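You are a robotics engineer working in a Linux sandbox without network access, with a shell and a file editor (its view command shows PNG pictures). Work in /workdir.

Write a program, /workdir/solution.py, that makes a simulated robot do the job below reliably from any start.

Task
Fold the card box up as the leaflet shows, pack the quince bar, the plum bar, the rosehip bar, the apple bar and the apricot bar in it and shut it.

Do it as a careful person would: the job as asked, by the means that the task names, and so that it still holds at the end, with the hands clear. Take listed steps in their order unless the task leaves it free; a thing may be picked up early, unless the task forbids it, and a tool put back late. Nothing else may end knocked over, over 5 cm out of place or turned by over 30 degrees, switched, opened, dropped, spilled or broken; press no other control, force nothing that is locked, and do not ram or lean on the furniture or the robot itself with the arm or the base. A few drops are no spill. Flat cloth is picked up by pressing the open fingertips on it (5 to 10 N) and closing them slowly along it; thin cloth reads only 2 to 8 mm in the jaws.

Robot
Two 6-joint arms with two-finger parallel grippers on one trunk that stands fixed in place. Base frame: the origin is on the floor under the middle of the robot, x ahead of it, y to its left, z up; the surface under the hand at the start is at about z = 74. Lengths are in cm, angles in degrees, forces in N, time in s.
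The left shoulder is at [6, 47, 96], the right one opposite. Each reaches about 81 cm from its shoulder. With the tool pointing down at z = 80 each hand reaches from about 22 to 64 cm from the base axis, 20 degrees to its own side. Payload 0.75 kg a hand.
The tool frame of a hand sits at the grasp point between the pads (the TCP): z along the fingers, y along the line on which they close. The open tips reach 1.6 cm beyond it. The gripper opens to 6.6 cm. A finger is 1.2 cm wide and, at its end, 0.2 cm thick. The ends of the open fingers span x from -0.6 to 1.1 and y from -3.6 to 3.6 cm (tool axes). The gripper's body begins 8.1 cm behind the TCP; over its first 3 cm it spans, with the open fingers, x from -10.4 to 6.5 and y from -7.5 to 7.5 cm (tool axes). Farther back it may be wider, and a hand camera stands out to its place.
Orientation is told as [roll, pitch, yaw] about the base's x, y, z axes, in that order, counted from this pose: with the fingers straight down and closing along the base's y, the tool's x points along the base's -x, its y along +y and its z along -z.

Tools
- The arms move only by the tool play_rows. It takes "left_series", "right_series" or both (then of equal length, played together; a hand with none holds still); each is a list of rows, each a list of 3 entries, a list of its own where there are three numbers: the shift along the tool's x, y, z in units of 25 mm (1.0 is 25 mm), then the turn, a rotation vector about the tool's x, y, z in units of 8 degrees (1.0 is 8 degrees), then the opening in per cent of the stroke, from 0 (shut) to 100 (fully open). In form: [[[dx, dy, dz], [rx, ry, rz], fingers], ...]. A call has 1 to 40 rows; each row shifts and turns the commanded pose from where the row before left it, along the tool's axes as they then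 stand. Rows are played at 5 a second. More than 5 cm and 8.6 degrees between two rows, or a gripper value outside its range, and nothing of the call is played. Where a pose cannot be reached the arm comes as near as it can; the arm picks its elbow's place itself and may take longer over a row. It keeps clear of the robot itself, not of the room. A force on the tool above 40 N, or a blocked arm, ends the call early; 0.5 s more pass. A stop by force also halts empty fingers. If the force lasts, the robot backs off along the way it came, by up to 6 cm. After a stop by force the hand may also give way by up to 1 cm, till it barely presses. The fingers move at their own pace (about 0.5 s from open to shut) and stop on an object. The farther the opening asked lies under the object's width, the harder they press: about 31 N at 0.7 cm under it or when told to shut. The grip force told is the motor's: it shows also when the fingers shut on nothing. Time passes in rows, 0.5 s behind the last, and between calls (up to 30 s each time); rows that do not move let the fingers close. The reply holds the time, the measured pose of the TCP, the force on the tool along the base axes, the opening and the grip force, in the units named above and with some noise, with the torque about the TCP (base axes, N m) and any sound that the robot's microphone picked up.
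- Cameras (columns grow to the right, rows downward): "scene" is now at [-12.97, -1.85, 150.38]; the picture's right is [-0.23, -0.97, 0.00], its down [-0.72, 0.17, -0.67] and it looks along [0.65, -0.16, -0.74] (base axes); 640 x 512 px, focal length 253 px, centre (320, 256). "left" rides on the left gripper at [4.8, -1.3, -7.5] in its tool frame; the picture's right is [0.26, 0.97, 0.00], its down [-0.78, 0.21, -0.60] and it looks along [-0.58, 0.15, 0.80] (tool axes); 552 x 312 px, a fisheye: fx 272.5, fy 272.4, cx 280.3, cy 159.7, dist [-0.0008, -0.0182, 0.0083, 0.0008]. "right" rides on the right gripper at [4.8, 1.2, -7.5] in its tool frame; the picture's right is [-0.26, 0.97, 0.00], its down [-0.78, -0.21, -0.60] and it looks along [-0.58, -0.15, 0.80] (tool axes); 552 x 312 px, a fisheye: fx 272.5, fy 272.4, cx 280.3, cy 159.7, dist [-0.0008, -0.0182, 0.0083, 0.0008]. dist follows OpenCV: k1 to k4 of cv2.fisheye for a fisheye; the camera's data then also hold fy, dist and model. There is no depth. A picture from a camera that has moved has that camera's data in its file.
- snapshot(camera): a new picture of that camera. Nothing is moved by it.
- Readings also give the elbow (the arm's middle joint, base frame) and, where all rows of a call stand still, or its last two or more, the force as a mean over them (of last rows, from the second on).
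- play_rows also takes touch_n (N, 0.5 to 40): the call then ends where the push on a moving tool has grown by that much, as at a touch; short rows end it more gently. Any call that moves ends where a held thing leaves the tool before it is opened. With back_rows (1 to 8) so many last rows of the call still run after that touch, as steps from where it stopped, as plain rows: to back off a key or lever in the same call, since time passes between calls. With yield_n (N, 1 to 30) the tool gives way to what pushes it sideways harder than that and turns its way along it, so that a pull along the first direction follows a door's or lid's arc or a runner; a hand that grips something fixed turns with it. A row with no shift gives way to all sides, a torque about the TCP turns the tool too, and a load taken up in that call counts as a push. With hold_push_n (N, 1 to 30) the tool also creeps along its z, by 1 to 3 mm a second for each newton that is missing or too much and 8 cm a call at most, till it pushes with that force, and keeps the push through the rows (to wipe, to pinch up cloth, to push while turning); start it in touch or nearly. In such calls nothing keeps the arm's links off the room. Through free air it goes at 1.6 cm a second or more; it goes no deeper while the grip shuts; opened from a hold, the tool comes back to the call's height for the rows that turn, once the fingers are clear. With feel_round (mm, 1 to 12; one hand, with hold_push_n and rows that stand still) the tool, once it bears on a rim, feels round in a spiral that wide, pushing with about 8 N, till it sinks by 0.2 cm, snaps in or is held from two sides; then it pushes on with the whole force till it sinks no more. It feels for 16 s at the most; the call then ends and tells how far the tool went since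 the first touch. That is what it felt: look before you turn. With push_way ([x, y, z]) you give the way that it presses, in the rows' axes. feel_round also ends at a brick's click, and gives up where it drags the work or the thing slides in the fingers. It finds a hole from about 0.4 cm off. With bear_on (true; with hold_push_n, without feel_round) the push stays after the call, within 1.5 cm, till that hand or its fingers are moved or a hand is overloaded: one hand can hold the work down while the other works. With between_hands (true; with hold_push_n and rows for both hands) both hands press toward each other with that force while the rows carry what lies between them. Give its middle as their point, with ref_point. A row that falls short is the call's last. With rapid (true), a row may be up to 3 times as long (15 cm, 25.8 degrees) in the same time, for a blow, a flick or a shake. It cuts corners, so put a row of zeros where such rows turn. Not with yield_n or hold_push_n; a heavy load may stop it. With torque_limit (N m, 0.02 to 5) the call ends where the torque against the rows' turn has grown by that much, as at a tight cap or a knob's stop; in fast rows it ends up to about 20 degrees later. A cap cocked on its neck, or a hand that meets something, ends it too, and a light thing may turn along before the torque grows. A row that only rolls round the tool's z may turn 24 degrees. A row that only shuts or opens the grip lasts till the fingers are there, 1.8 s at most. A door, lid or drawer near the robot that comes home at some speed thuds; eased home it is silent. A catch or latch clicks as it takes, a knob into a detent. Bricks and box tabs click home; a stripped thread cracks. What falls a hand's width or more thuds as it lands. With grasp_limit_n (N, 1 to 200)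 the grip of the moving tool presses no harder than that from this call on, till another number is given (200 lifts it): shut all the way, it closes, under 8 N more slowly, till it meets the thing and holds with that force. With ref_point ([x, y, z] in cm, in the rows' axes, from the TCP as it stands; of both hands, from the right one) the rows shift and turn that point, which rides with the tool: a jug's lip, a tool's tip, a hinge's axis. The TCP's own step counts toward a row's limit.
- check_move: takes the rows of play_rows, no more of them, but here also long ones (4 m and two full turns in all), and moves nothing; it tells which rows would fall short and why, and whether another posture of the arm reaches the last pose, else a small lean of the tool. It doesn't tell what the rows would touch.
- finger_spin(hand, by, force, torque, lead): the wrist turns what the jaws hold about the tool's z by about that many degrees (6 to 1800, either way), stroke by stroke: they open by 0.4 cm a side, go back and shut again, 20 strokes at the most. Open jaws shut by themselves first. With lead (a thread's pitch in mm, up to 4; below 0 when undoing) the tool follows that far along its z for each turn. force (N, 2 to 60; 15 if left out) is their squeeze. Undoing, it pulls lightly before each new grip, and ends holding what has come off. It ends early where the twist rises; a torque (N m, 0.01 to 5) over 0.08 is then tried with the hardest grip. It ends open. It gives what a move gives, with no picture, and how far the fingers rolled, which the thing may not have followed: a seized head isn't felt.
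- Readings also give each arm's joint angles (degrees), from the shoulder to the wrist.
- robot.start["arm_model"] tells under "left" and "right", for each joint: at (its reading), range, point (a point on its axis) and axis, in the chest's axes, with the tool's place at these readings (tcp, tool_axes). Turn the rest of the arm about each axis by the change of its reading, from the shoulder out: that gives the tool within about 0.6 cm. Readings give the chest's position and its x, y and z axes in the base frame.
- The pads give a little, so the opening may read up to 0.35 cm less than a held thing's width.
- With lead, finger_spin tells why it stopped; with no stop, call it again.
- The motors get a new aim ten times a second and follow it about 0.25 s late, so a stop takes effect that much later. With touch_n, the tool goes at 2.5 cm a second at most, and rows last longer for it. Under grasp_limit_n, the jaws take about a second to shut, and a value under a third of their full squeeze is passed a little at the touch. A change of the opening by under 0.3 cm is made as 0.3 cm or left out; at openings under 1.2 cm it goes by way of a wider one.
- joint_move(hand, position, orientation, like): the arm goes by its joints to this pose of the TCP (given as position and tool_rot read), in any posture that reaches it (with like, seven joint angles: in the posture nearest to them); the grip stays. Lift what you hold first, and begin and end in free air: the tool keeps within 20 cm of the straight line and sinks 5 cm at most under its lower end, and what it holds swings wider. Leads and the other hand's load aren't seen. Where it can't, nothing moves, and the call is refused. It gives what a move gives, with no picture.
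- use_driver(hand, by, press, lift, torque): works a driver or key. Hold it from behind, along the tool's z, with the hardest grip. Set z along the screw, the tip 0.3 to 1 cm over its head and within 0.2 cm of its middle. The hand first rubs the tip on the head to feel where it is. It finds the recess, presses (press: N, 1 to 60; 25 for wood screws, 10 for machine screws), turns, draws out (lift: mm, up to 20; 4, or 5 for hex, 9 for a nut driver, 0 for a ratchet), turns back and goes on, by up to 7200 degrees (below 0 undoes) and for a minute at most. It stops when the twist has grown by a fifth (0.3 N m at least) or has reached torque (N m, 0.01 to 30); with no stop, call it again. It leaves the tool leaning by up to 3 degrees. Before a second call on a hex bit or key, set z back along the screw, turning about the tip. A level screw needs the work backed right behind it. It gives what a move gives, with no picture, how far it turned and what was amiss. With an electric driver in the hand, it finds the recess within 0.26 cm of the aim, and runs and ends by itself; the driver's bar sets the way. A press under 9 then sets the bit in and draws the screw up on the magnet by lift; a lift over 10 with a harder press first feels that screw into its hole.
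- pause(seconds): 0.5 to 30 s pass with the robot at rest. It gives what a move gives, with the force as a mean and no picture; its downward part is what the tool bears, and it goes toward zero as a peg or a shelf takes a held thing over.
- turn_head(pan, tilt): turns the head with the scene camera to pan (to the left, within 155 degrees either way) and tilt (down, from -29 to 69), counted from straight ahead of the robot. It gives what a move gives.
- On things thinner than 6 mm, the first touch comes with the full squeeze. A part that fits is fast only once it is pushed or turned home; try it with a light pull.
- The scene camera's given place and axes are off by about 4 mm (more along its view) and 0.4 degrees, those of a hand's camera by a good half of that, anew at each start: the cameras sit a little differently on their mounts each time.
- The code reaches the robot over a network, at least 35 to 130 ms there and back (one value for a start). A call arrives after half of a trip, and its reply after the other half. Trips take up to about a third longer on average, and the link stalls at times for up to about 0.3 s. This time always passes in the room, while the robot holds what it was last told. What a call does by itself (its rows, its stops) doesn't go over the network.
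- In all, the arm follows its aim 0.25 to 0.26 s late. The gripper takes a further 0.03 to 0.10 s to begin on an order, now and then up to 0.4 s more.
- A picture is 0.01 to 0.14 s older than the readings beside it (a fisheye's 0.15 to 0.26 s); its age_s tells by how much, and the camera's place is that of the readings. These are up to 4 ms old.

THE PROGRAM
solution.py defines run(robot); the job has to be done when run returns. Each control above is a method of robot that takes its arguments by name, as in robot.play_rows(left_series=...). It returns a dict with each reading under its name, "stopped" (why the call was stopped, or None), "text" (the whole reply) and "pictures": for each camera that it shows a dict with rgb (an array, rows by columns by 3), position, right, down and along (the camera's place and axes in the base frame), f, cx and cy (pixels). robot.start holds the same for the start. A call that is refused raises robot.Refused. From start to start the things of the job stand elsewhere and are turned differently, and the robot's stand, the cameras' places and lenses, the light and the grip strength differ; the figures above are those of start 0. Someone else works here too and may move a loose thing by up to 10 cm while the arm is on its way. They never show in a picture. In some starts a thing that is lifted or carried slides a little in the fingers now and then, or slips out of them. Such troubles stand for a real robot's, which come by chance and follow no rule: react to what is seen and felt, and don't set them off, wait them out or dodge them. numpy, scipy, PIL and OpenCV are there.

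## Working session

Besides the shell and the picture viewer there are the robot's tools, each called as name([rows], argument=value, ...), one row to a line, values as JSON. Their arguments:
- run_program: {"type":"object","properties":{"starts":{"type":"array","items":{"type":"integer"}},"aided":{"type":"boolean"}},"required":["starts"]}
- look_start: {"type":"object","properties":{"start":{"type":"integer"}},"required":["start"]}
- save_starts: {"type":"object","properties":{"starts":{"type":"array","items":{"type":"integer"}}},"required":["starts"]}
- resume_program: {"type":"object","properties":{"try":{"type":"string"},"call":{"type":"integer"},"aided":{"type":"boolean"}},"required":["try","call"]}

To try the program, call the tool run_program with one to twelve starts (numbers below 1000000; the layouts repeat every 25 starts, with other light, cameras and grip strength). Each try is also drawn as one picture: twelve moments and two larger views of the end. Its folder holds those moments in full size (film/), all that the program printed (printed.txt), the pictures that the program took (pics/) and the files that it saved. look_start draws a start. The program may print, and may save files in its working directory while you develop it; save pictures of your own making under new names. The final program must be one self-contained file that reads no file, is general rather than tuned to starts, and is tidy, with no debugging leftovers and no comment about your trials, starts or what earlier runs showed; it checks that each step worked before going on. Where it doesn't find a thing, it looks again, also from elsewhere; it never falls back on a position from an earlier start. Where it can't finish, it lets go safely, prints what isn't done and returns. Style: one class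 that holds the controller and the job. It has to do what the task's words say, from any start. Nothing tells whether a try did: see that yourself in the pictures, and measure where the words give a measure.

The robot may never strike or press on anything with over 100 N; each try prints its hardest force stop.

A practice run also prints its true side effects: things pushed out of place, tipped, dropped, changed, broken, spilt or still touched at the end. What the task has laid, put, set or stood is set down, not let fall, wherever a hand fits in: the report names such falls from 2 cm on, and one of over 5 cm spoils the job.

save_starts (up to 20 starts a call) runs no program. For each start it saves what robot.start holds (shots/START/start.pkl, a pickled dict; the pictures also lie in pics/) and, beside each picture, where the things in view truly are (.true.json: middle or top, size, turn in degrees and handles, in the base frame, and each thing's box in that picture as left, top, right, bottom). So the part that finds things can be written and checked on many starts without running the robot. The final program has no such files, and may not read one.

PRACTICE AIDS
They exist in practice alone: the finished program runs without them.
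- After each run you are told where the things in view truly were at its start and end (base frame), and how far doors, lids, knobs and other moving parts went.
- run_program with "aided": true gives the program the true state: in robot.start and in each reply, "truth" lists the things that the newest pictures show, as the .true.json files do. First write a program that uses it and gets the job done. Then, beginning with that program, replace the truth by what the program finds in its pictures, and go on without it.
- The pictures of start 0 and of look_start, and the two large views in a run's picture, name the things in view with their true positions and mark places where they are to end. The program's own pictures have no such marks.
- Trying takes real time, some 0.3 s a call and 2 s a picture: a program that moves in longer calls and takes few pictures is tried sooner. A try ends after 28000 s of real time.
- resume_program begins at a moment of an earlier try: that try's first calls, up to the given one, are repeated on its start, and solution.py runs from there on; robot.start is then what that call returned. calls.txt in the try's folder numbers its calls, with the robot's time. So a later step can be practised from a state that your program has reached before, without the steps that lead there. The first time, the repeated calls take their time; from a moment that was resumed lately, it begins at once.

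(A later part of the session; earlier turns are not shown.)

```bash
cd /workdir && cat src/d_bars.py
```

```text
    # ------------------------------------------------------------------ bars

    def can_dip(self, hand, p, R, margin):
        """Whether a hand can come down to this pose and stay clear of the robot's deck."""
        rear = min((p + R @ (x, y, -9))[0] for x, y in ((7, 0), (-12, 0), (0, 8), (0, -8)))
        return rear > 20 + margin and all(self.reaches(hand, p + by, R, 57.5 - margin) for by in (0, 5 * Z, R @ HOVER))

    def grasps(self, hand, name, tilts=(PACK_TILT, 35, 45), leads=None):
        """Ways (lead, tilt) for a hand to take a bar, the easiest first."""
        bar, ways = self.bars[name], []
        for lead in leads or (0, 180, 90, 270, 12, -12, 168, 192, 24, -24, 156, 204, 83, 97, 263, 277):
            for tilt in tilts:
                p, R = bar_grasp(bar, lead, tilt)
                tips = [p + R @ fingertip(side, 7.4) for side in (-1, 1)]
                room = min([norm(np.maximum(np.abs(other.axes.T @ (tip - other.origin))[:2] - (2.2, 2.9), 0))
                            for other in self.bars.values() if other is not bar for tip in tips] + [9])
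                cost = abs((lead + 45) % 90 - 45) + 20 * (abs(sin(lead)) > 0.7) + tilt / 2 + 60 * (room < 0.8)
                ways.append((cost + 4 * max(0, stretch(self.arms[hand], p, R) - 54), p, R, lead, tilt))
        for _, p, R, lead, tilt in sorted(ways, key=lambda way: way[0]):
            if self.can_dip(hand, p, R, 0):
                yield lead, tilt

    def packing_grasp(self, name):
        return next(self.grasps("left", name, (PACK_TILT,), (0, 180)), None)

    def pick(self, hand, name, lead, tilt):
        """Take a bar, after a look from above it; tells whether it is in the fingers."""
        expected = self.bars[name]
        p, R = bar_grasp(expected, lead, tilt)
        self.fly(**{hand: (p + R @ HOVER, R, 100)})
        self.wait(0.6)
        bar = find_bar(self.look(hand), name, self.box)
        if bar is None or norm(bar.origin - expected.origin) > 1.5:
            return False
        if bar.axes[:, 0] @ expected.axes[:, 0] < 0:
            bar.axes = bar.axes @ turn(180 * Z)
        if bar.axes[:, 0] @ expected.axes[:, 0] < cos(25):
            return False
        p, R = bar_grasp(bar, lead, tilt)
        self.move(1.5, **{hand: [(p + 3 * Z, R), (p, R), (p, R)]})
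        if self.pose(hand)[0][2] < p[2] + 0.8:
            self.grip(hand, 0, grasp_limit_n=6)
            if abs(self.width(hand) - (5.7 if abs(sin(lead)) > 0.7 else 4.3)) < 0.7:
                return True
            self.grip(hand, 100)
        self.shift(hand, 6 * Z)
        return False

    def set_down(self, hand, p, R, way):
        """Carry the bar in the fingers low over the table, then by way of these offsets to a pose, and let it go."""
        self.shift(hand, 3.5 * Z)
        self.fly(**{hand: (p + way[0], R)})
        self.check(self.width(hand) > 3.5, "a bar slipped from the fingers")
        self.move(1.5, **{hand: [(p + by, R) for by in way[1:]] + [(p + Z, R), (p, R), (p, R, 0, -1.5 * Z)]})
        self.check(self.width(hand) > 3.5, "a bar slipped from the fingers")
        self.grip(hand, min(100, (self.width(hand) + 0.7) / STROKE * 100))
        self.shift(hand, 7 * Z)

    def free_place(self, hand, view, lead, tilt):
        """A tool pose that sets a bar down beside the work, or for the right hand where the left can take it."""
        x, y = PLAN[..., 0], PLAN[..., 1]
        zone = (x > 27) & (x < 53) & ((y > PARK_LINE + 0.5) & (y < 36) if hand == "left" else (y > -8) & (y < 16))
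        places = PLAN[zone & (bare_table(view, self.box) > 4.6)]
        cost = places @ (0.25, 1, 0) if hand == "left" else np.linalg.norm(places[:, :2] - (40, 4), axis=1)
        for place in places[np.argsort(cost)][:600:3]:
            away = heading(self.outward(hand, place) @ TOOL_DOWN) - 90
            for way in (180, away, away - 25, away + 25) if hand == "left" else (away, away + 25, away - 25):
                bar = thing(BAR, place, turn(Z * way))
                if all(self.can_dip(hand, *bar_grasp(bar, 0, lean), 1.2) for lean in (tilt, PACK_TILT)):
                    return bar_grasp(bar, 0, tilt)
        self.check(False, "there is no free place for a bar")

    def park(self, names, view):
        """Move one of these bars to where the left hand can pack it, or for a start into its reach."""
        for hand in HANDS:
            for name in sorted(names, key=lambda name: -self.bars[name].origin[1]):
                way = next(self.grasps(hand, name), None)
                if way:
                    goal = self.free_place(hand, view, *way)
                    if self.pick(hand, name, *way):
                        self.set_down(hand, *goal, [3.5 * Z])
                    self.rest(hand)
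                    return
        self.check(False, f"the {names[0]} bar is out of reach")

    def clear_work_area(self):
        for _ in range(14):
            view = self.see_bars()
            astray = [name for name, bar in self.bars.items() if bar.origin[1] < PARK_LINE or not self.packing_grasp(name)]
            if not astray:
                return
            self.park(astray, view)
        self.check(False, "bars still lie where the box is to be folded")

    def free_slot(self):
        """The next place in the box for a bar: on the floor, or if no room is left there, on another bar."""
        taken = np.reshape(list(self.packed.values()), (-1, 2))
        for slot in SLOTS:
            gaps = np.abs(taken - slot)
            if np.all((gaps[:, 0] > 4) & (gaps[:, 1] > 3) | (gaps[:, 0] > 6.5) | (gaps[:, 1] > 6.5)):
                return np.r_[slot, 0.3]
        return np.r_[min(taken, key=lambda place: np.linalg.norm(SLOTS - place, axis=1).min()), 2.1]

    def pack(self):
        for _ in range(14):
            self.see_box()
            view = self.see_bars()
            if not self.bars:
                return
            ready = [name for name in self.bars if self.packing_grasp(name)]
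            if not ready:
                self.park(list(self.bars), view)
                continue
            name = min(ready, key=lambda name: self.bars[name].origin[1])
            slot = self.free_slot()
            outside = self.box.axes @ Y * (14.5 - slot[1])
            if self.pick("left", name, *self.packing_grasp(name)):
                self.carried.add(name)
                self.set_down("left", *bar_grasp(thing(BAR, at(self.box, slot), self.box.axes), 180, PACK_TILT),
                              [outside + (3.8 - slot[2]) * Z, outside + (5.9 - slot[2]) * Z, (5.9 - slot[2]) * Z])
            self.rest("left")
        self.check(False, "not all bars are in the box")
```

```bash
cd /workdir && cat src/e_fold.py
```

```text
    # ------------------------------------------------------------------ holding the box

    def wedge_pose(self, beyond, height, width=STROKE):
        """The left hand's pose with its lower fingertip this far beyond the inner wall's free edge."""
        R = tool_axes(self.box.axes @ (-Y * cos(42) - Z * sin(42)), -Z)
        return at(self.box, 1, 18.25 + beyond, height) - R @ fingertip(1, width), R

    def draw_near(self):
        """Drag the blank under a fingertip till the left hand reaches its front edge."""
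        for _ in range(6):
            edge, yaw = at(self.box, 0, 18.25, 0), heading(self.box.axes)
            if self.reaches("left", *self.wedge_pose(1.5, 6), 56) and edge[0] > 32 and abs(yaw) < 28 and edge[1] > -12:
                return
            goal = thing(BOX, (38, -19, TABLE), turn(-3 * Z))

            def outcome(spot):
                it = self.box
                for left in range(8, 0, -1):
                    arm, step = it.axes @ (spot + 8.5 * Y), (at(goal, spot) - at(it, spot)) / left
                    spin = turn(np.degrees(np.cross(arm, step)) / (arm @ arm + 14.5 ** 2))
                    it = thing(BOX, *swung((it.origin + step, it.axes), at(it, spot) + step, spin))
                return abs(heading(it.axes) + 3)

            spots = [spot for spot in grid((-5, 0, 5), np.arange(-21, 8, 3.5), 0) if not -15 < spot[1] < -8.5]
            spots = [spot for spot in spots if all(
                self.reaches("right", at(it, spot), self.outward("right", at(it, spot)), 55) for it in (self.box, goal))]
            self.check(spots, "the blank is out of reach")
            spot = min(spots, key=outcome)
            a, b = at(self.box, spot + 0.3 * Z), at(goal, spot + 0.3 * Z)
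            self.press("right", a, self.outward("right", a), 0, 10)
            R = self.outward("right", b)
            push = -10 * Z + 4 * unit(b - a)
            self.move(0.8, right=[(*self.aim("right"), 0, push), (b - R @ fingertip(), R, 0, push)])
            self.shift("right", 8 * Z)
            self.rest("right")
            self.see_box()
        self.check(False, "the blank could not be drawn within reach")

    def take_inner_wall(self):
        """While the right hand holds the floor down, the left gets a finger under the front edge and pinches it."""
        self.see_box()
        self.draw_near()
        self.press("right", at(self.box, 1, 0, 0.3), self.outward("right", self.box.origin), 0, 15)
        self.fly(left=(*self.wedge_pose(1.5, 6), 100))
        self.box = thing(BOX, *self.sighted("left"), self.box.angles)
        v = self.box.axes @ Y

        def stop(beyond, height, ahead=0, down=0):
            return (*self.wedge_pose(beyond, height), 100, -ahead * v - down * Z)

        self.move(left=[stop(1.2, 0.8)])
        self.move(0.25, left=[stop(1, 0.2, 0, 2), stop(0, 0.2, 2, 2), stop(0, 0.2, 7, 1)])
        self.move(0.25, left=[stop(0, 0.2, 7), stop(0, 1.2, 7, -1), stop(0.2, 1.2), stop(0.9, 1.2),
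                              stop(0.7, 0.2, 0, 3), stop(0, 0.2, 3, 3), stop(-0.7, 0.2, 7, 3)])
        self.move(0.3, left=[stop(-1, 0.3, 5), stop(-3.5, 1.8, 4, -2)])
        self.move(0.4, left=[(*self.wedge_pose(-3.5, 1.8, 0.3), 0)])
        self.grip("left", 0, grasp_limit_n=200)
        self.shift("right", 8 * Z)
        self.rest("right")
        self.check(self.width("left") > 0.1, "the left hand did not get hold of the blank")
        self.box.angles.update(HANDLE_BENDS)
        self.handle = self.aim("left")

    def sighted(self, hand):
        """The box's pose as a hand's own camera sees it."""
        self.wait(0.6)
        seen = fit([self.look(hand)], self.box, (0.3, 0.3, 0, 0, 0, 0.5), dict.fromkeys(CREASES, 3), (10, 6, 4, 3, 2))
        self.check(len(seen.matched) > 15, "the box is not where it was")
        return seen.origin, seen.axes

    def take_front_wall(self):
        """The left hand pinches the locked front wall from above."""
        self.see_box()
        R = tool_axes(self.box.axes @ (X * sin(15) - Z * cos(15)), self.box.axes @ Y)
        p = at(self.box, 0, 9.33, 1.5) - R @ fingertip()
        self.fly(left=(p + 6 * Z, R, 55))
        self.move(left=[(p, R)])
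        self.grip("left", 0, grasp_limit_n=200)
        self.check(0.5 < self.width("left") < 1.3, "the left hand did not get hold of the front wall")
        self.handle = p, R

    def place(self, x, y, yaw):
        """The left hand takes the box, unless it has it, and brings it to this place; gives the view of it."""
        for _ in range(4):
            if not self.handle:
                self.take_front_wall() if self.box.angles.get("inner wall", 0) > 80 else self.take_inner_wall()
            goal, (p, R) = np.array([x, y, TABLE]), self.handle
            p1, R1 = swung((p + goal - self.box.origin, R), goal, turn(Z * yaw) @ self.box.axes.T)
            self.move(1.5, 4, left=[(p + Z, R), (p1 + Z, R1), (p1, R1)])
            self.handle, self.box = (p1, R1), thing(BOX, goal, turn(Z * yaw), self.box.angles)
            view = self.see_box()
            if self.width("left") < 0.1:
                self.let_go("left")
            elif norm(self.box.origin - goal) < 1.3 and abs(heading(self.box.axes) - yaw) < 3.5:
                return view
        self.check(False, "the box could not be put in place")

    # ------------------------------------------------------------------ folding

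    def pinch_upright(self, tipped, plate, crease, out, lean, flip):
        """The left hand tips the box, the right pinches a plate that then sticks out, and stands it up as the box comes down."""
        self.move(left=[tipped(t)[0] for t in (0.2, 0.5, 1)])
        R, t = frames(self.see_tipped(tipped(1)[1]))[BOX[plate].parent]
        parent = thing(BOX, t, R)
        now = max(0, self.box.angles.get(plate, 0))
        start, (along, face) = max(38, now), (turn(BOX[plate].axis * now) @ way for way in (out, Z))
        p, R = pinch_pose(parent, crease + 0.7 * face, out, start, 1.05, lean, flip, 5)
        ahead = p + parent.axes @ (4.5 * along + 1.5 * face)
        self.fly(right=(ahead - 3 * R[:, 2] + 2 * Z, R, 75))
        self.move(1, right=[(ahead, R), (p, R)])
        self.move(0.5, right=[(*pinch_pose(parent, crease, out, start, 1.05, lean, flip, 1.5), 23)])
        self.grip("right", 0, grasp_limit_n=200)
        self.check(self.width("right") > 0.1, f"the right hand did not get hold of the {plate}")
        parts = np.linspace(0, 1, 12)[1:]
        self.move(3, 8, left=[tipped(1 - t)[0] for t in parts],
                  right=[pinch_pose(tipped(1 - t)[1], crease + 0.2 * Z, out, start + (90 - start) * t, 1.05, lean, flip)
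                         for t in parts])

    def tipping(self, pivot, axis, angle):
        """For a part of the way, the left hand's pose and the box, as they tip about a line on the table."""
        def tipped(part):
            swing = at(self.box, pivot, 0), turn(self.box.axes @ axis * angle * part)
            return swung(self.handle, *swing), thing(BOX, *swung((self.box.origin, self.box.axes), *swing), self.box.angles)
        return tipped

    def fold_side(self, name, place, flip):
        """Card springs back to three fifths of its fold, so a side is taken far beyond upright and held there."""
        self.place(*place)
        box, (p, R), out = self.box, self.handle, np.cross(Z, BOX[name].axis)
        crease, straight = BOX[name].crease - 2 * Y, turn(box.axes @ X * -24) @ R
        tip = swung((p + R @ fingertip(), R), at(box, 0, 9.67, 0.15), turn(box.axes @ X * -16))[0]
        rolling = self.tipping(-out[:2] * (13.25 if out[0] < 0 else 11.5), BOX[name].axis, 26)

        def tipped(part):
            it, ease = rolling(part)[1], 1 - (1 - part) ** 2
            it.angles.update({crease: angle * (1 - ease) + 3 * ease for crease, angle in HANDLE_BENDS.items()})
            it.angles["front wall"] = 13
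            axes = turn(turn_of(straight @ R.T) * ease) @ R
            held = (p + R @ fingertip()) * (1 - ease) + tip * ease - axes @ fingertip()
            return (it.origin + it.axes @ box.axes.T @ (held - box.origin) + 0.3 * ease * Z, it.axes @ box.axes.T @ axes), it

        def held(fold, width=0.3):
            return pinch_pose(box, crease, out, fold, 2.7, -8, flip, width)

        def fork(fold, force):
            face, axes = box.axes @ (Z * cos(fold) - out * sin(fold)), held(136)[1]
            p, R = held(fold)
            return p + R @ fingertip(-flip, 0.3) - axes @ fingertip(-flip, 1.45), axes, 22, face * force

        self.pinch_upright(tipped, name, crease, out, -8, flip)
        self.grip("right", 25)
        self.move(right=[held(90)])
        self.grip("right", 0)
        self.check(self.width("right") > 0.1, f"the {name} slipped from the fingers")
        self.move(right=[held(fold) for fold in np.linspace(90, 136, 11)[1:]])
        self.grip("right", 22)
        self.move(0.3, right=[fork(139, 4), fork(154, 5)])
        self.grip("right", 22, fork(154, 5)[3] - 2 * Z)
        self.wait(8)
        self.move(3, 7, right=[fork(136, 2)] + [held(fold, 1.45) for fold in np.linspace(136, 84, 8)[1:]])
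        self.grip("right", 40)
        self.shift("right", 6 * Z)
        end = name.split()[0]
        self.box.angles.update({name: 78, end + " front ear": -13, end + " back ear": -8})

    def fold(self, name, least, method, *details):
        """Fold a plate by one of these methods, and see that it stays folded by at least this much."""
        if not (self.retrying and self.see_fold(name) >= least):
            method(name, *details)
            self.rest("right")
            self.check(self.see_fold(name) >= least, f"the {name} did not stay folded")

    def fold_ear(self, name, place, flip):
        """The right hand pinches an ear from above and twists it in; a front ear is lifted over the wall top first."""
        self.place(*place)
        box, side, end = self.box, BOX[name].parent, np.sign(BOX[name].crease[1])
        out = np.cross(Z, BOX[side].axis)
        up, face = out * cos(87) + Z * sin(87), Z * cos(87) - out * sin(87)

        def held(it, fold, above=0):
            along = end * Y * cos(fold) + face * sin(fold)
            R = it.axes @ tool_axes(-up, np.cross(along, up) * flip)
            return at(it, BOX[side].crease + end * 9.33 * Y + 2.2 * up + 3.7 * along + above * Z) - R @ fingertip(), R

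        def lifted(part, fold):
            it, (p, R) = self.tipping((0, -9.66), X, 15)(part)[1], self.handle
            start = np.array(list(HANDLE_BENDS.values()))
            bends = start * (1 - part) + np.array([-5, 3, 5]) * part
            axes = turn(box.axes @ X * (15 * part + sum(bends - start))) @ R
            tip = p + R @ fingertip() + at(it, 9.67 * Y + wall_chain(*bends[:2])) - at(box, 9.67 * Y + wall_chain(*start[:2]))
            return (tip - axes @ fingertip(), axes, 0, -6 * part * Z), (*held(it, fold), 0, 6 * part * Z)

        first, over = box.angles[name], max(30, box.angles[name])
        self.fly(right=(*held(box, first, 6), 55))
        self.move(1.5, right=[held(box, first)])
        self.grip("right", 0)
        self.check(self.width("right") > 0.1, f"the right hand did not get hold of the {name}")
        if end > 0:
            for parts, folds in ((np.linspace(0, 1, 9)[1:], [first] * 8), ([1] * 7, np.linspace(first, over, 8)[1:]),
                                 (np.interp(range(21), (4, 16), (1, 0)), np.linspace(over, 152, 22)[1:])):
                left, right = zip(*map(lifted, parts, folds))
                self.move(3, 8, left=left, right=right)
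        else:
            self.move(right=[held(box, fold) for fold in np.linspace(first, 152, 27)[1:]])
        self.check(self.width("right") > 0.1, f"the {name} slipped from the fingers")
        self.wait(7)
        self.move(3, 8, right=[held(box, fold) for fold in np.linspace(152, 88, 11)[1:]])
        self.grip("right", 22)
        self.shift("right", 6 * Z)
        self.box.angles.update({name: 88, side: 86})

    def fold_front_wall(self):
        """With the floor held down, the left hand ploughs the inner wall over the ears and clicks its tabs home."""
        self.place(37, -8, -5)
        box, v, self.clicks = self.box, self.box.axes @ Y, 0
        self.press("right", at(box, 0, -2.5, 0.3), tool_axes(v * sin(30) - Z * cos(30), box.axes @ X), 100, 20)

        def finger(y, z, lean, width, side=-1):
            R = tool_axes(-v * sin(lean) - Z * cos(lean), v * cos(lean) - Z * sin(lean))
            return at(box, 0, y, z) - R @ fingertip(side, width), R, width / STROKE * 100

        def rising(radius, a, lean):
            return (*finger(9.67 + radius * cos(a), 0.15 + radius * sin(a), lean, 0), 1.3 * (Z * cos(a) - v * sin(a)))

        def ploughing(a):
            top, push = np.interp(a, (90, 120, 190, 230), (90, 105, 170, 180)), np.array([-sin(a), cos(a)])
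            y, z = ((9.67, 4.25) + 0.68 * np.array([cos(top), sin(top)]) + 2.5 * np.array([cos(a), sin(a)])
                    - push * np.interp(a, (90, 180, 270), (0.35, 0.2, 0.15)))
            lean = np.interp(a, (90, 180, 225), (28, 10, 6))
            width = np.interp(a, (90, 140, 180, 205, 225, 250, 270), (0, 3, 5, 4.2, 3.3, 2.1, 1.1))
            return (*finger(y, z, lean, width), (v * push[0] * (a < 180) + Z * push[1]) * np.interp(a, (90, 115), (1.5, 4)))

        (p, R), start, raising = self.handle, np.array(list(HANDLE_BENDS.values())), []
        for t in np.linspace(0, 1, 10)[1:]:
            bends = start * (1 - t) + np.array([70, 7, 7]) * t
            axes = turn(box.axes @ X * sum(bends - start)) @ R
            tip = p + R @ fingertip() + box.axes @ (wall_chain(*bends[:2]) - wall_chain(*start[:2]))
            raising.append((tip - axes @ fingertip(), axes))
        self.move(left=raising)
        self.wait(4)
        self.move(2, 8, left=raising[-2:3:-1])
        self.grip("left", 30)
        self.handle, (p, R) = None, self.aim("left")
        self.move(left=[(p - 5.5 * R[:, 2], R), finger(21, 6, 45, 0), finger(19.5, 2, 45, 0), rising(7.3, 15, 45)])
        self.move(left=[rising(np.interp(a, (50, 85), (7.2, 7)), a, np.interp(a, (50, 85), (45, 28)))
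                        for a in np.linspace(20, 85, 10)])
        for a in range(90, 270, 30):
            self.move(left=[ploughing(b) for b in np.linspace(a, a + 30, 6)[1:]])
        self.grip("left", 40)
        self.move(0.5, left=[(*finger(9.85, 1.1, 0, 2.6, 1), -2 * Z)])
        self.grip("left", 0, -3 * v)
        for lean in (9, -3) * 6:
            self.move(1, 3, left=[(*finger(9.85, 1.1, lean, 1.3, 1)[:2], 0, -3 * v)])
            if self.clicks >= 2 and lean < 0:
                break
        self.check(self.clicks >= 2, "the front wall's tabs did not click home")
        self.grip("left", 50)
        self.shift("left", 7 * Z)
        self.shift("right", 9 * Z)
        self.rest(*HANDS)
        self.box.angles.update({"front wall": 89, "wall top": 80, "inner wall": 99})

    def fold_lid_part(self, name, place, tipping, lean, flip, most):
        """Fold a wing or the flap over to the angle most while the lid still lies on the table."""
        self.place(*place)
        box, out = self.box, np.cross(Z, BOX[name].axis)
        crease = BOX[name].crease - 23 * Y * abs(out[0])
        reach = 2.0 if most > 125 else 1.05
        self.pinch_upright(self.tipping(tipping[0], BOX[name].axis, tipping[1]), name, crease, out, lean, flip)

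        def held(fold):
            return pinch_pose(box, crease, out, fold, reach, lean, flip)

        if most > 125:
            self.grip("right", 25)
            self.move(right=[held(90)])
            self.grip("right", 0)
        self.move(right=[held(fold) for fold in np.arange(most, 90, -5)[::-1]])
        self.check(self.width("right") > 0.1, f"the {name} slipped from the fingers")
        self.wait(5)
        self.move(3, 7, right=[held(fold) for fold in np.linspace(most, SPRING_BACK * most + 5, 9)[1:]])
        self.grip("right", 30)
        self.shift("right", -4 * self.aim("right")[1][:, 2], 4 * Z)
        self.box.angles[name] = SPRING_BACK * most

    def flatten_flap(self, name):
        """One fingertip stands on the lid while the other draws the flap nearly flat, so that it stays upright."""
        self.place(36, -4, 10)
        box, v = self.box, self.box.axes @ Y

        def clamp(lean, width, above=0, force=14):
            R = pinch_pose(box, BOX[name].crease, -Y, 90 + lean, 1, 0, 1)[1]
            load = -force * (Z - v * 0.15 * (width < 6))
            return at(box, 0, -28, 0.3 + above) - R @ fingertip(1, width), R, width / STROKE * 100, load

        self.fly(right=clamp(15, 6.4, 6)[:3])
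        self.move(1, right=[clamp(15, 6.4, 1, 0), clamp(15, 6.4, 0, 0), clamp(15, 6.4)])
        for lean, width in ((22, 5), (25, 3.7), (20, 2.8), (10, 2.2)):
            self.move(0.3, 2, right=[clamp(lean, width)])
        self.wait(6)
        self.move(0.6, right=[clamp(22, 5), clamp(15, 6.4), clamp(15, 6.4, 6, 0)])
        self.box.angles[name] = 102

    def on_lid(self, angles, u, along, depth):
        """A point this far along the lid from its crease and this deep inside it, and the lid's inner normal."""
        R, t = frames(bent(self.box, angles))["lid"]
        return R @ (u, -13.74 - along, depth) + t, R @ Z

    def raise_lid(self):
        """The right hand's lower finger goes under the lid and swings it up about the back wall's crease."""
        self.place(34.5, -0.5, -5)
        v = self.box.axes @ Y

        def finger(point, elevation):
            R = tool_axes(v * cos(elevation) - Z * sin(elevation), Z)
            return point - R @ fingertip(-1, STROKE), R, 100

        def under(back, lid, along, elevation):
            return finger(self.on_lid({"back wall": back, "lid": lid}, 0, along, -0.3)[0], elevation)

        self.fly(right=finger(at(self.box, 0, -38, 12), 25))
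        self.move(left=[self.tipping((0, 9.82), X, -10)(1)[0]], right=[finger(at(self.box, 0, -37, 3.5), 25)])
        self.move(right=[finger(at(self.box, 0, -28.5, 3.5), 25)])
        self.move(1, left=[self.handle], right=[under(18, 5, 14.8, 25)])
        self.move(right=[under(back, 10, np.interp(back, (18, 90), (14.8, 16)), np.interp(back, (30, 90), (25, 45)))
                         for back in np.linspace(18, 90, 17)[1:]] + [under(90, 25, 16, 45)])
        self.wait(6)
        self.move(right=[under(80, 20, 16, 40), under(65, 15, 16, 33), under(48, 10, 16, 25)])
        away = -self.aim("right")[1][:, 2]
        self.shift("right", 7 * away - Z, 2 * away + 7 * Z)
        self.let_go("left")
        self.rest("right")
        self.box.angles.update(lid_angles(48))
        self.check(self.see_lid() >= 35, "the lid did not stay up")

    def shut_lid(self):
        """Push the lid over, squeeze its sprung wings in between both hands, and press it down."""
        self.place(35, -7, -10)

        def point(opened, u, depth=2.35):
            return self.on_lid(lid_angles(opened), u, 14, depth)

        def right(opened, u, force=0):
            roll, elevation = np.interp(opened, (40, 90), (3, 21)), np.interp(opened, (75, 125, 180), (19, 42, 60))
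            (tip, face), (across, v, _) = point(opened, u, STROKE * sin(roll)), self.box.axes.T
            closing = across * cos(roll) + face * sin(roll)
            z = v * cos(elevation) - Z * sin(elevation)
            R = tool_axes(z - closing * (z @ closing), -closing)
            return tip - R @ fingertip(-1, STROKE), R, 100, -force * across

        def left(opened, u, force=0):
            across, v, _ = self.box.axes.T
            R = tool_axes(0.57 * across - 0.15 * v - 0.8 * Z, v)
            return point(opened, -u - 0.15)[0] - R @ fingertip(), R, 0, force * across

        (p, R, *_), (across, v, _) = right(40, 11.5), self.box.axes.T
        self.fly(right=(p - 7 * R[:, 2] + 2 * across, R, 100))
        self.move(right=[right(opened, 11.5) for opened in np.linspace(40, 119, 15)])
        self.grip("left", 60)
        self.shift("left", 3.3 * Z + v, 0.7 * Z + 6 * v)
        self.handle = None
        self.box.angles.update(lid_angles(119))
        self.see_box()
        p, R, *_ = left(119, 14)
        self.fly(left=(p + 9 * v, R, 0))
        self.move(left=[left(119, 14), left(119, 11.3)], right=[right(119, 11.3)])
        for u, force in ((9.9, 0), (9.7, 2), (9.4, 4), (9, 6), (8.5, 8)):
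            self.move(0.25, left=[left(119, u, force)] * 2, right=[right(119, u, force)] * 2)
        way = np.linspace(119, 156, 13)[1:]
        self.move(left=[left(opened, 8.5, 8) for opened in way], right=[right(opened, 8.5, 8) for opened in way])
        self.move(0.4, left=[left(156, 9), left(156, 11.5)], right=[right(156, 9), right(156, 11.5)])
        self.shift("left", 8 * Z)
        self.rest("left")
        self.move(right=[right(opened, 11.5) for opened in np.linspace(156, 180, 9)[1:]])
        self.grip("right", 100, -5 * Z)
        self.wait(8)
        self.shift("right", 12 * Z)
        self.rest("right")
        self.box.angles.update(lid_angles(180))
        self.check(self.see_lid() >= 175, "the lid did not stay shut")

    # ------------------------------------------------------------------ the whole job

    def let_go(self, hand):
        """A hand sets down a bar that it still has, opens, draws back and rests."""
        if self.width(hand) > 3.5 and self.arms[hand].grip == 0 and self.reply[hand + "_finger_force"] > 2:
            p, R = self.aim(hand)
            with suppress(RuntimeError):
                self.play({hand: self.trace(hand, [(p + Z * (TABLE + 2 - p[2]), R)], 0.5, 5)}, touch_n=5)
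        self.grip(hand, min(100, max(self.arms[hand].grip, (self.width(hand) + 2) / STROKE * 100)))
        p, R = self.aim(hand)
        with suppress(RuntimeError):
            self.shift(hand, -5 * R[:, 2], 5 * Z)
        self.handle = None if hand == "left" else self.handle
        self.rest(hand)

    def recover(self, keep_box):
        """After a trouble the hands draw back; the left may keep its hold on the box, which it lays down."""
        for hand in HANDS[::-1]:
            for _ in range(3):
                with suppress(RuntimeError, self.robot.Refused):
                    if hand == "left" and self.handle:
                        self.move(left=[self.handle])
                    if not (self.resting(hand) or hand == "left" and self.handle and keep_box and self.width(hand) > 0.1):
                        self.let_go(hand)
                    break

    def steps(self):
        fold, side, ear, part = self.fold, self.fold_side, self.fold_ear, self.fold_lid_part
        return [
            ("look at the blank", self.calibrate),
            ("clear the work area", self.clear_work_area),
            ("fold the near side", lambda: fold("near side", 68, side, (39.5, -17, -4), -1)),
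            ("fold the far side", lambda: fold("far side", 68, side, (36, -19, -15), 1)),
            ("fold the far front ear", lambda: fold("far front ear", 75, ear, (35, -21.5, -10), 1)),
            ("fold the far back ear", lambda: fold("far back ear", 75, ear, (35, -21.5, -10), 1)),
            ("fold the near front ear", lambda: fold("near front ear", 75, ear, (41.5, -17, 0), -1)),
            ("fold the near back ear", lambda: fold("near back ear", 75, ear, (41.5, -17, 0), -1)),
            ("lock the front wall", self.fold_front_wall),
            ("fold the near wing", lambda: fold("near wing", 55, part, (36, -4, 10), ((11.9, 0), 20), -10, -1, 118)),
            ("fold the flap", lambda: fold("flap", 65, part, (36, -4, 10), ((0, 9.82), 10), 0, 1, 138)),
            ("crease the flap", lambda: fold("flap", 95, self.flatten_flap)),
            ("fold the far wing", lambda: fold("far wing", 55, part, (40, -4, -18), ((-10.3, 0), 20), -10, 1, 115)),
            ("raise the lid", self.raise_lid),
            ("pack the bars", self.pack),
            ("shut the box", self.shut_lid),
        ]

    def run(self):
        steps = self.steps()
        for done, (text, step) in enumerate(steps):
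            for tried in range(TRIES):
                self.retrying = tried > 0
                try:
                    step()
                    break
                except (RuntimeError, self.robot.Refused) as trouble:
                    print(f"Trouble with the step '{text}': {trouble}.")
                    self.recover(keep_box=tried < TRIES - 1)
            else:
                print("Not done: " + ", ".join(text for text, _ in steps[done:]) + ".")
                return
        print("The box is folded, packed and shut.")


def run(robot):
    BoxJob(robot).run()
```

```bash
cd /workdir && cat dev/build.py; ls dev; cat dev/harness.py 2>/dev/null | head -120; cat dev/v1.py
```

```text
"""build.py final | dev [last=N] [from=RUN:STEP] [v=1]"""
import sys,glob,pickle,base64
o=dict(a.split('=') for a in sys.argv[2:]); s=''.join(open(f).read() for f in sorted(glob.glob('/workdir/src/*.py')))
if sys.argv[1]=='dev':
    off,state,first=0,None,0
    if 'from' in o:
        run,first=o['from'].split(':'); first=int(first); d=glob.glob(f'/workdir/runs/{run}*')[0]; off,state=pickle.load(open(d+'/log.pkl','rb'))['states'][first]; state=base64.b64encode(state).decode(); print('resume',d.split('/')[-1],off)
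    s+=open('/workdir/dev/harness.py').read()+f"\nOFF={off}\nFIRST={first}\nLAST={o.get('last',99)}\nVERBOSE={o.get('v',0)}\nSTATE={state!r}\n"
open('/workdir/solution.py','w').write(s)
aid.py
ang.py
b1.py
b2.py
b3.py
base.py
build.py
cal.json
calib_cache.py
core.py
dry.py
dry2.py
e1.py
e2.py
e3.py
e4.py
e5.py
e6.py
e7.py
e8.py
e9.py
f1.py
f2.py
f3.py
f4.py
f5.py
f6.py
f7.py
f8.py
fit0.pkl
fit0.py
fitk.py
g1.py
g2.py
g3.py
g4.py
h1.py
half.npy
harness.py
kin0.py
lag.py
lg.sh
lib0.py
lib1.py
mk.py
model.py
mosaic.py
ops.py
ops2.py
ops3.py
ops4.py
ops5.py
ops6.py
pl.py
pl2.py
plan.py
pr.sh
rect.py
refine.py
reg.py
reg2.py
sheet.py
sub.py
v0.py
v1.py

# ---- dev harness
import os,sys,pickle,base64,time
np.set_printoptions(precision=2,suppress=True,linewidth=200)
NAME={'right side':'near side','left side':'far side','right front ear':'near front ear','left front ear':'far front ear','right back ear':'near back ear','left back ear':'far back ear','front wall':'front wall','wall top':'wall top','inner wall':'inner wall','back wall':'back wall','lid':'lid','right lid wing':'near wing','left lid wing':'far wing','lid flap':'flap'}
SHORT=dict(zip(NAME.values(),'R L RF LF RB LB F T I B Lid RW LW Fl'.split()))
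def true_box(t):
    K={'card box left side':((9.15,0,.15),-Y),'card box right side':((-9.15,0,.15),Y),'card box front wall':((0,9.67,.15),X),'card box back wall':((0,-9.66,.15),-X)}
    a=[];b=[];da=[];db=[]
    if 'card box' in t: a.append((0,0,.15)); b.append(t['card box']['centre'])
    for k,(p,ax) in K.items():
        if k in t: a.append(p); b.append(t[k]['pivot']); da.append(ax*10); db.append(np.array(t[k]['axis'])*10)
    if len(a)<3: return None
    a=np.array(a);b=np.array(b); B=Rotation.align_vectors(np.vstack([b-b.mean(0),db]),np.vstack([a-a.mean(0),da]))[0].as_matrix(); O=b.mean(0)-B@a.mean(0); O[2]=max(O[2]+.02,74)
    return thing(BOX,O,B)
class Log:
    def __init__(s,robot):
        s._r=robot; s.start=robot.start; s.Refused=robot.Refused; s.log=[('start',{}, {k:v for k,v in robot.start.items() if k!='pictures'})]; s.job=None
    def __getattr__(s,name):
        f=getattr(s._r,name)
        def g(**kw):
            r=f(**kw); s.log.append((name,kw,{k:v for k,v in r.items() if k!='pictures'})); s.job.after(name,kw,r); return r
        return g
KEEP=('arms','scene_errors','box','handle','bars','packed','carried','clicks','gauge','A','TB')
class Dev(BoxJob):
    def __init__(s,robot):
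        super().__init__(robot); robot.job=s; s.A={}; s.TB=None; s.gauge=None; s.states={}; s.out=open('all.txt','w'); s.seen=[]; s.folds=[]; s.track=[]; s.bars_true={}; s.worst=np.zeros(3)
    def make_arm(s,h): return None if STATE else super().make_arm(h)
    def n(s): return len(s.robot.log)-1+OFF
    def where(s):
        f=sys._getframe(1); o=[]
        while f:
            if f.f_code.co_name not in('run','g','after','play','move','fly','grip','shift','wait','look','look_round','<lambda>','wrapped','where','note') and f.f_code.co_filename==s.where.__code__.co_filename: o.append('%s:%d'%(f.f_code.co_name,f.f_lineno))
            f=f.f_back
        return '<'.join(o[:2])
    def angles(s): return ' '.join('%s=%.0f'%(SHORT[k],s.A[k]) for k in SHORT if abs(s.A.get(k,0))>2)
    def note(s,*a): print('   ',*a,file=s.out,flush=True)
    def after(s,name,kw,r):
        t={x['name']:x for x in r.get('truth') or []}
        for k,v in NAME.items():
            if 'card box '+k in t: s.A[v]=t['card box '+k]['now']
        s.TB=true_box(t) or s.TB; s.bars_true.update({k[:-4]:x for k,x in t.items() if k.endswith(' bar')}); o=''
        if name=='snapshot': print(s.n(),s.where(),'snap',kw['camera'],file=s.out); return
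        old,s.reply=s.reply,r
        for h in HANDS:
            if h+'_series' in kw or kw.get('hand')==h:
                p,R=s.pose(h); pa,Ra=s.aim(h); a=s.arms[h]; s.track.append((s.n(),h,s.where(),a.q,a.way,a.load,s.read_joints(h))); o+=' %s e%s F%s w%.1f/%.0f'%(h[0],np.round(p-pa,1),np.round(r[h+'_ft_force']).astype(int),s.width(h),r[h+'_finger_force'])
        s.reply=old
        ex=[l for l in r['text'].split('\n') if l and not l.startswith(('left_','chest','head','right_','clock','stops so far')) and 'joints allow' not in l]
        print(s.n(),s.where(),o,*(('box',np.round(s.TB.origin-74*Z,1),np.round(turn_of(s.TB.axes)).astype(int)) if s.TB else ()),s.angles(),*ex,file=s.out,flush=True)
    def off(s,it):
        D,t=s.gauge; return np.r_[s.TB.axes.T@(D@it.origin+t-s.TB.origin),turn_of(s.TB.axes.T@D@it.axes)]
    def see_fold(s,n):
        a=super().see_fold(n); s.note('fold',n,'seen %.0f true %.0f'%(a,s.A.get(n,0))); s.folds.append('%s%.0f/%.0f'%(SHORT[n],a,s.A.get(n,0))); return a
    def see_box(s,*a):
        v=super().see_box(*a); s.seen.append((s.n(),'box',pickle.dumps((s.box.origin,s.box.axes,s.box.angles,s.scene_errors))))
        if s.TB:
            if s.gauge is None: D=turn(Z*heading(s.TB.axes@s.box.axes.T)); s.gauge=D,(s.TB.origin-D@s.box.origin)*(1,1,0)
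            d=s.off(s.box)[[0,1,5]]; s.note('seen off',d); s.worst=np.maximum(s.worst,abs(d))
        return v
    def see_tipped(s,e):
        it=super().see_tipped(e)
        if s.TB: s.note('tipped: expected off',s.off(e),'seen off',s.off(it),len(it.matched))
        return it
    def check(s,good,trouble):
        if not good: s.note('CHECK',trouble); print(s.n(),end=' ')
        super().check(good,trouble)
    def steps(s):
        def wrap(k,text,f):
            def wrapped():
                s.states[k+100*s.retrying]=(s.n(),pickle.dumps({a:getattr(s,a) for a in KEEP if hasattr(s,a)}))
                print('==',k,text,file=s.out); f()
                if k==0: s.note({h:a.errors for h,a in s.arms.items()},s.scene_errors)
                if VERBOSE: print(k,text,s.n(),s.angles())
            return text,wrapped
        return [wrap(k,*x) for k,x in enumerate(super().steps())][FIRST:LAST]
def run(robot):
    robot=Log(robot); j=(DryJob if 'DryJob' in globals() else Dev)(robot); t0=time.time()
    if STATE:
        vars(j).update(pickle.loads(base64.b64decode(STATE))); j.box.shape=BOX; j.packed=dict(j.packed); [vars(a).setdefault('effort',1.) for a in j.arms.values()]
    try: j.run()
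    finally:
        print('end',j.n(),j.angles(),'|',*j.folds,'worst sight',j.worst,'%.0fs'%(time.time()-t0)); pickle.dump(dict(off=OFF,log=robot.log,states=j.states,seen=j.seen,track=j.track),open('log.pkl','wb'))
exec(open('/workdir/dev/v0.py').read())
class Run:
    def __init__(s,name):
        s.d=glob.glob(f'/workdir/runs/{name}*')[0]; P=pickle.load(open(s.d+'/log.pkl','rb')); s.L,s.off,s.P=P['log'],P['off'],P
        s.states={k:(n,pickle.loads(b)) for k,(n,b) in P['states'].items()}; st=s.states[max(k for k in s.states if k<100)][1]; s.arms,s.se=st['arms'],st['scene_errors']
        S=[(i+s.off,e[1]['camera']) for i,e in enumerate(s.L) if e[0]=='snapshot']; fs=sorted((f for f in glob.glob(s.d+'/pics/*.png') if '/000_' not in f),key=lambda f:int(f.split('/')[-1].split('_')[0]))[-len(S):]
        s.snaps={i:(h,f) for (i,h),f in zip(S,fs)}
    def reading(s,i): return reading(s.L,i-s.off)
    def q(s,i,h): a=s.arms[h]; a.name=h; return readq(a,s.reading(i))
    def pose(s,i,h): return true_pose(s.arms[h],s.q(i,h))
    def view(s,i):
        h,f=s.snaps[i]; c=load(f)
        if h=='scene': return c,make_view(c,c['position']+s.se[:3],turn(s.se[3:])@camera_axes(c))
        return c,make_view(c,*camera_pose(s.arms[h],s.q(i,h),s.arms[h].errors))
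    def truth(s,i):
        t={}
        for e in s.L[:i-s.off+1]: t.update({x['name']:x for x in e[2].get('truth') or []})
        return t
    def box(s,i):
        b=true_box({x['name']:x for x in s.L[i-s.off][2].get('truth') or []}) or true_box(s.truth(i)); b.angles=true_box(s.truth(i)).angles; return b
    def bar(s,i,name): x=s.truth(i)[name+' bar']; return thing(BAR,np.r_[x['centre'][:2],x['centre'][2]-.9],turn(Z*x['yaw']))
```

```bash
cd /workdir && cat dev/dry2.py; cat dev/lg.sh; cat dev/b1.py; ls runs | tail -30; nproc; ls -la /tmp/B.pkl
```

```text
"""dry2.py START...: ideal robot, ideal sight; warns on reach and clearance"""
import sys,json,io,contextlib,traceback,glob,os
src=''.join(open(f).read() for f in sorted(glob.glob('/workdir/src/*.py'))); open('/tmp/drysol.py','w').write(src)
exec(open('/workdir/dev/v0.py').read()); exec(compile(src,'/tmp/drysol.py','exec'))
def spheres(p,R,w,a,q):
    S=np.array([(0,y*(w/2+o),z,r) for y in(-1,1) for o,z,r in((.3,.8,.7),(.7,-2,1.4),(1.2,-5,2.3))]+[(0,y,-8.7,2.3) for y in(-6,-3,0,3,6)]+[(-6,0,-11.8,3),(-9.3,0,-11.8,3),(4.5,0,-8.3,2.3),(0,0,-12,3.5),(0,0,-16,3.5),(0,0,-20,3.5)])
    P=p+S[:,:3]@R.T; rot,sh=np.eye(3),np.zeros(3)
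    for i in range(2):
        pt=rot@a.points[i]+sh; rot=rot@turn(a.axes[i]*(q[i]-a.q0[i])); sh=pt-rot@a.points[i]
    el=rot@a.points[2]+sh; wr=p-20*R[:,2]
    return np.vstack([P,[wr+(el-wr)*t for t in(.2,.4,.6,.8)]]),np.r_[S[:,3],3,3,3,3]
class Fake:
    class Refused(Exception): pass
    def __init__(s,n):
        s.start=pickle.load(open(f'/workdir/shots/{n}/start.pkl','rb')); s.t={}; s.n=n; s.rows=0; s.calls=0
        for c in ('scene','left','right'): s.t.update({x['name']:x for x in json.load(open(f'/workdir/shots/{n}/pics/000_{c}.true.json'))['things']})
        s.st={k:v for k,v in s.start.items() if k!='pictures'}; s.q={h:np.array(s.st[h+'_joint angles'])[JOINTS] for h in HANDS}
    def play_rows(s,**kw):
        T={}; s.calls+=1; s.rows+=max(len(v) for k,v in kw.items() if 'series' in k)
        for h in HANDS:
            p=np.array(s.st[h+'_position']);R=Rotation.from_euler('xyz',s.st[h+'_tool_rot'],degrees=True).as_matrix()@TOOL_DOWN; a=s.j.arms[h]
            T[h]=[spheres(*true_pose(a,s.q[h]),s.st[h+'_gripper_width'],a,s.q[h]+a.errors[:6])]
            for r in kw.get(h+'_series',[]):
                p=p+R@np.array(r[0])*2.5; R=R@turn(np.array(r[1])*8); q=inverse(a,p,R,s.q[h])
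                if norm(r[0])>1.955 or norm(r[1])>1.06: s.warn('clipped '+h,0)
                if q is not None:
                    if abs(q-s.q[h]).max()>25: s.warn('jump '+h,-abs(q-s.q[h]).max())
                    s.q[h]=q
                s.st[h+'_gripper_width']=max(s.j.held(h),r[2]*.066); T[h].append(spheres(*true_pose(a,s.q[h]),r[2]*.066,a,s.q[h]+a.errors[:6]))
                if stretch(a,p,R)>58: s.warn('far '+h,58-stretch(a,p,R))
                m=np.minimum(s.q[h]-a.limits[:,0],a.limits[:,1]-s.q[h])
                if m.min()<8: s.warn('limit %s %d'%(h,m.argmin()+1),m.min())
                if s.q[h][4]<10: s.warn('q5 '+h,s.q[h][4])
            s.st[h+'_position']=list(p); s.st[h+'_tool_rot']=list(Rotation.from_matrix(R@TOOL_DOWN).as_euler('xyz',degrees=True)); s.st[h+'_joint angles']=list(np.insert(s.q[h],2,0))
        for i in range(max(map(len,T.values()))):
            (P,r),(Q,t)=[T[h][min(i,len(T[h])-1)] for h in T]; d=(np.linalg.norm(P[:,None]-Q,axis=2)-r[:,None]-t).min()
            if d<1: s.warn('hands',d)
            for h,(P,r) in (('left',(P,r)),('right',(Q,t))):
                d=(np.hypot(np.maximum(P[:,0]-18,0),np.maximum(P[:,2]-83,0))-r).min()
                if d<1.5: s.warn('deck '+h,d)
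                d=(P[4:,2]-74-r[4:])[[1,*range(2,len(P)-4)]].min()
                if d<.5: s.warn('table '+h,d)
                d=(np.where(P[:,1]<12,(P[:,2]-74)*cos(42)-(P[:,0]-55)*sin(42),99)-r).min()
                if d<1 and not any(f.name in('pick','set_down','park','draw_near','take_inner_wall') for f in traceback.extract_stack()): s.warn('leaflet '+h,d)
        s.st['text']='click'; return dict(s.st)
    def warn(s,k,d):
        fr=[f for f in traceback.extract_stack() if 'drysol' in f.filename and f.name not in('run','play','move','shift','grip','fly','<module>')]
        k=k+' @'+'/'.join('%s:%d'%(f.name,f.lineno) for f in fr[-2:]); W[k]=min(W.get(k,(99,0)),(round(float(d),1),s.n))
    def pause(s,**k): return dict(s.st)
    def turn_head(s,**k): return dict(s.st)
    def joint_move(s,**k): return dict(s.st)
class Dry(BoxJob):
    def held(s,h): return s.hold if any(f.name in('pick','set_down') for f in traceback.extract_stack()) else .8 if h=='left' and s.box.angles.get('inner wall',0)>80 else .25
    def calibrate(s):
        s.box=true_box(s.robot.t); s.box.angles={}; s.rest(*HANDS); s.true={k:thing(BAR,(*s.robot.t[k+' bar']['centre'][:2],74),turn(Z*s.robot.t[k+' bar']['yaw'])) for k in WRAPPERS}; s.story=[]
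        for h in HANDS if s.robot.n==STARTS[0] else ():
            for *p,a,b,c in VIEWPOINTS[h]: s.fly(**{h:(np.array(p,float),Rotation.from_euler('xyz',(a,b,c),degrees=True).as_matrix()@TOOL_DOWN)})
            s.rest(h)
    def see_box(s,*a):
        l=sys._getframe(1).f_locals
        if sys._getframe(1).f_code.co_name=='draw_near': s.box=thing(BOX,l['goal'].origin,l['goal'].axes); s.story.append('drag%s->%.0f'%(l['spot'][:2],l['outcome'](l['spot'])))
        elif sys._getframe(1).f_code.co_name=='place' and NOISE: d=rng.choice([-1,1],3)*(.8,.8,2.5); s.box=thing(BOX,s.box.origin+d*(1,1,0),s.box.axes@turn(Z*d[2]),s.box.angles); s.handle=swung((s.handle[0]+d*(1,1,0),s.handle[1]),s.box.origin,turn(Z*d[2]))
    def see_tipped(s,e): return e
    def sighted(s,h): return s.box.origin,s.box.axes
    def see_lid(s): return s.box.angles['back wall']+s.box.angles['lid']
    def look(s,c='scene'): return None
    def see_bars(s): s.packed={k:(s.box.axes.T@(s.true[k].origin-s.box.origin))[:2] for k in s.carried}; s.bars={k:b for k,b in s.true.items() if k not in s.packed}
    def pick(s,h,name,lead,tilt):
        s.name,s.way=name,(lead,tilt); s.hold=5.7 if abs(sin(lead))>.7 else 4.3; s.story.append('%s:%s%d/%d'%(name[:3],h[0],lead,tilt)); return super().pick(h,name,lead,tilt)
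    def set_down(s,h,p,R,*a):
        super().set_down(h,p,R,*a); s.true[s.name]=thing(BAR,np.r_[(p+R@fingertip())[:2],74],turn(Z*(np.degrees(np.arctan2(R[1,1],R[0,1]))-180-90*round(s.way[0]/90)))); s.story[-1]+='>%d,%d'%tuple(s.true[s.name].origin[:2])
def sag(a,q): return np.zeros(6)
def fit(v,it,*a): it.matched=[0]*99; return it
def best_fold(v,it,c): return it
def find_bar(view,name,box): b=J.true[name]; return thing(BAR,b.origin,b.axes)
EDGE=dict(zip(range(25),[52,35,45,47,45,40,52,41,35,30,40,45,41,46,44,40,35,51,37,35,46,40,34,41,35]))
def bare_table(view,box):
    free=(PLAN[...,1]<EDGE[J.robot.n])&(PLAN[...,0]>(27 if J.robot.n==9 else 0)); e=np.array([-13,-2,150.])
    for it in [box,*J.bars.values()]: free[free]=~covers(it,e,PLAN[free])
    return cv2.distanceTransform(free.astype(np.uint8),cv2.DIST_L2,5)*CELL
NOISE=int(os.environ.get('NOISE',0)); rng=np.random.default_rng(NOISE); W={}; LAST=int(os.environ.get('LAST',99)); STARTS=[int(a) for a in sys.argv[1:]]
for n in STARTS:
    f=Fake(n); J=f.j=Dry(f)
    for a in J.arms.values(): a.errors[:6]=rng.normal(size=6)*ARM_ERRORS[:6]*(NOISE>0)
    try:
        for text,step in J.steps()[:LAST]: step()
        print(n,'ok',f.calls,f.rows,*J.story)
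    except Exception: print(n,*J.story,'\n'.join(l for l in traceback.format_exc().split('\n') if 'drysol' in l or 'Error' in l)[-700:])
for k,v in W.items(): print('  WARN',k,v)
#!/bin/bash
# lg.sh RUN FROMSTEP [TOSTEP] [drop-regex of angles]
f=$(ls -d /workdir/runs/$1*|head -1)/all.txt
awk -v a="== $2 " -v b="== ${3:-99} " 'index($0,a)==1{p=1} index($0,b)==1{p=0} p' $f | grep -v " snap " | sed -E -e 's/<<lambda>:[0-9]*//; s/box \[/[/; s/<[a-z_]*:[0-9]*//' -e "s/ (${4:-XX})=-?[0-9]+//g" -e 's/  */ /g; s/\[ /[/g' | cut -c1-190
exec(open('/workdir/dev/v1.py').read())
from multiprocessing import Pool
import os
def shot(n):
    c=load(f'/workdir/shots/{n}/pics/000_scene.png'); t={x['name']:x for x in json.load(open(f'/workdir/shots/{n}/pics/000_scene.true.json'))['things']}
    ta=dict(t)
    for cam in('left','right'): ta.update({x['name']:x for x in json.load(open(f'/workdir/shots/{n}/pics/000_{cam}.true.json'))['things']})
    return c,vw(c),t,true_box(ta)
NS=sorted(int(d) for d in os.listdir('/workdir/shots'))
def one(n):
    c,v,t,box=shot(n); o=[]; sat=(c['rgb'][150:330,150:450].min(2)>=250).mean()
    for name in WRAPPERS:
        if name+' bar' not in t: continue
        b=find_bar(v,name,box); p=np.array(t[name+' bar']['centre'])
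        if b is None: o.append(name+':none')
        elif norm((b.origin-p)[:2])>1.6: o.append(name+':off%.1f'%norm((b.origin-p)[:2]))
    return n,sat,o
if __name__=='__main__' and 'LIB' not in globals():
    print(os.cpu_count())
    with Pool(4) as P: R=P.map(one,NS)
    print(' | '.join('%d %.2f %s'%(n,s,' '.join(o)) for n,s,o in R if o or s>.02))
048_start13
049_start13
050_start13
051_start13
052_start13
053_start13
054_start13
055_start13
056_start13
057_start13
058_start17
058_start6
059_start13
060_start13
061_start13
062_start13
063_start13
064_start13
065_start0
065_start22
065_start6
065_start9
066_start1
066_start10
066_start15
066_start2
066_start22
066_start23
066_start4
066_start9
2
-rw-r--r-- 1 agent agent 310942610 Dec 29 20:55 /tmp/B.pkl
```

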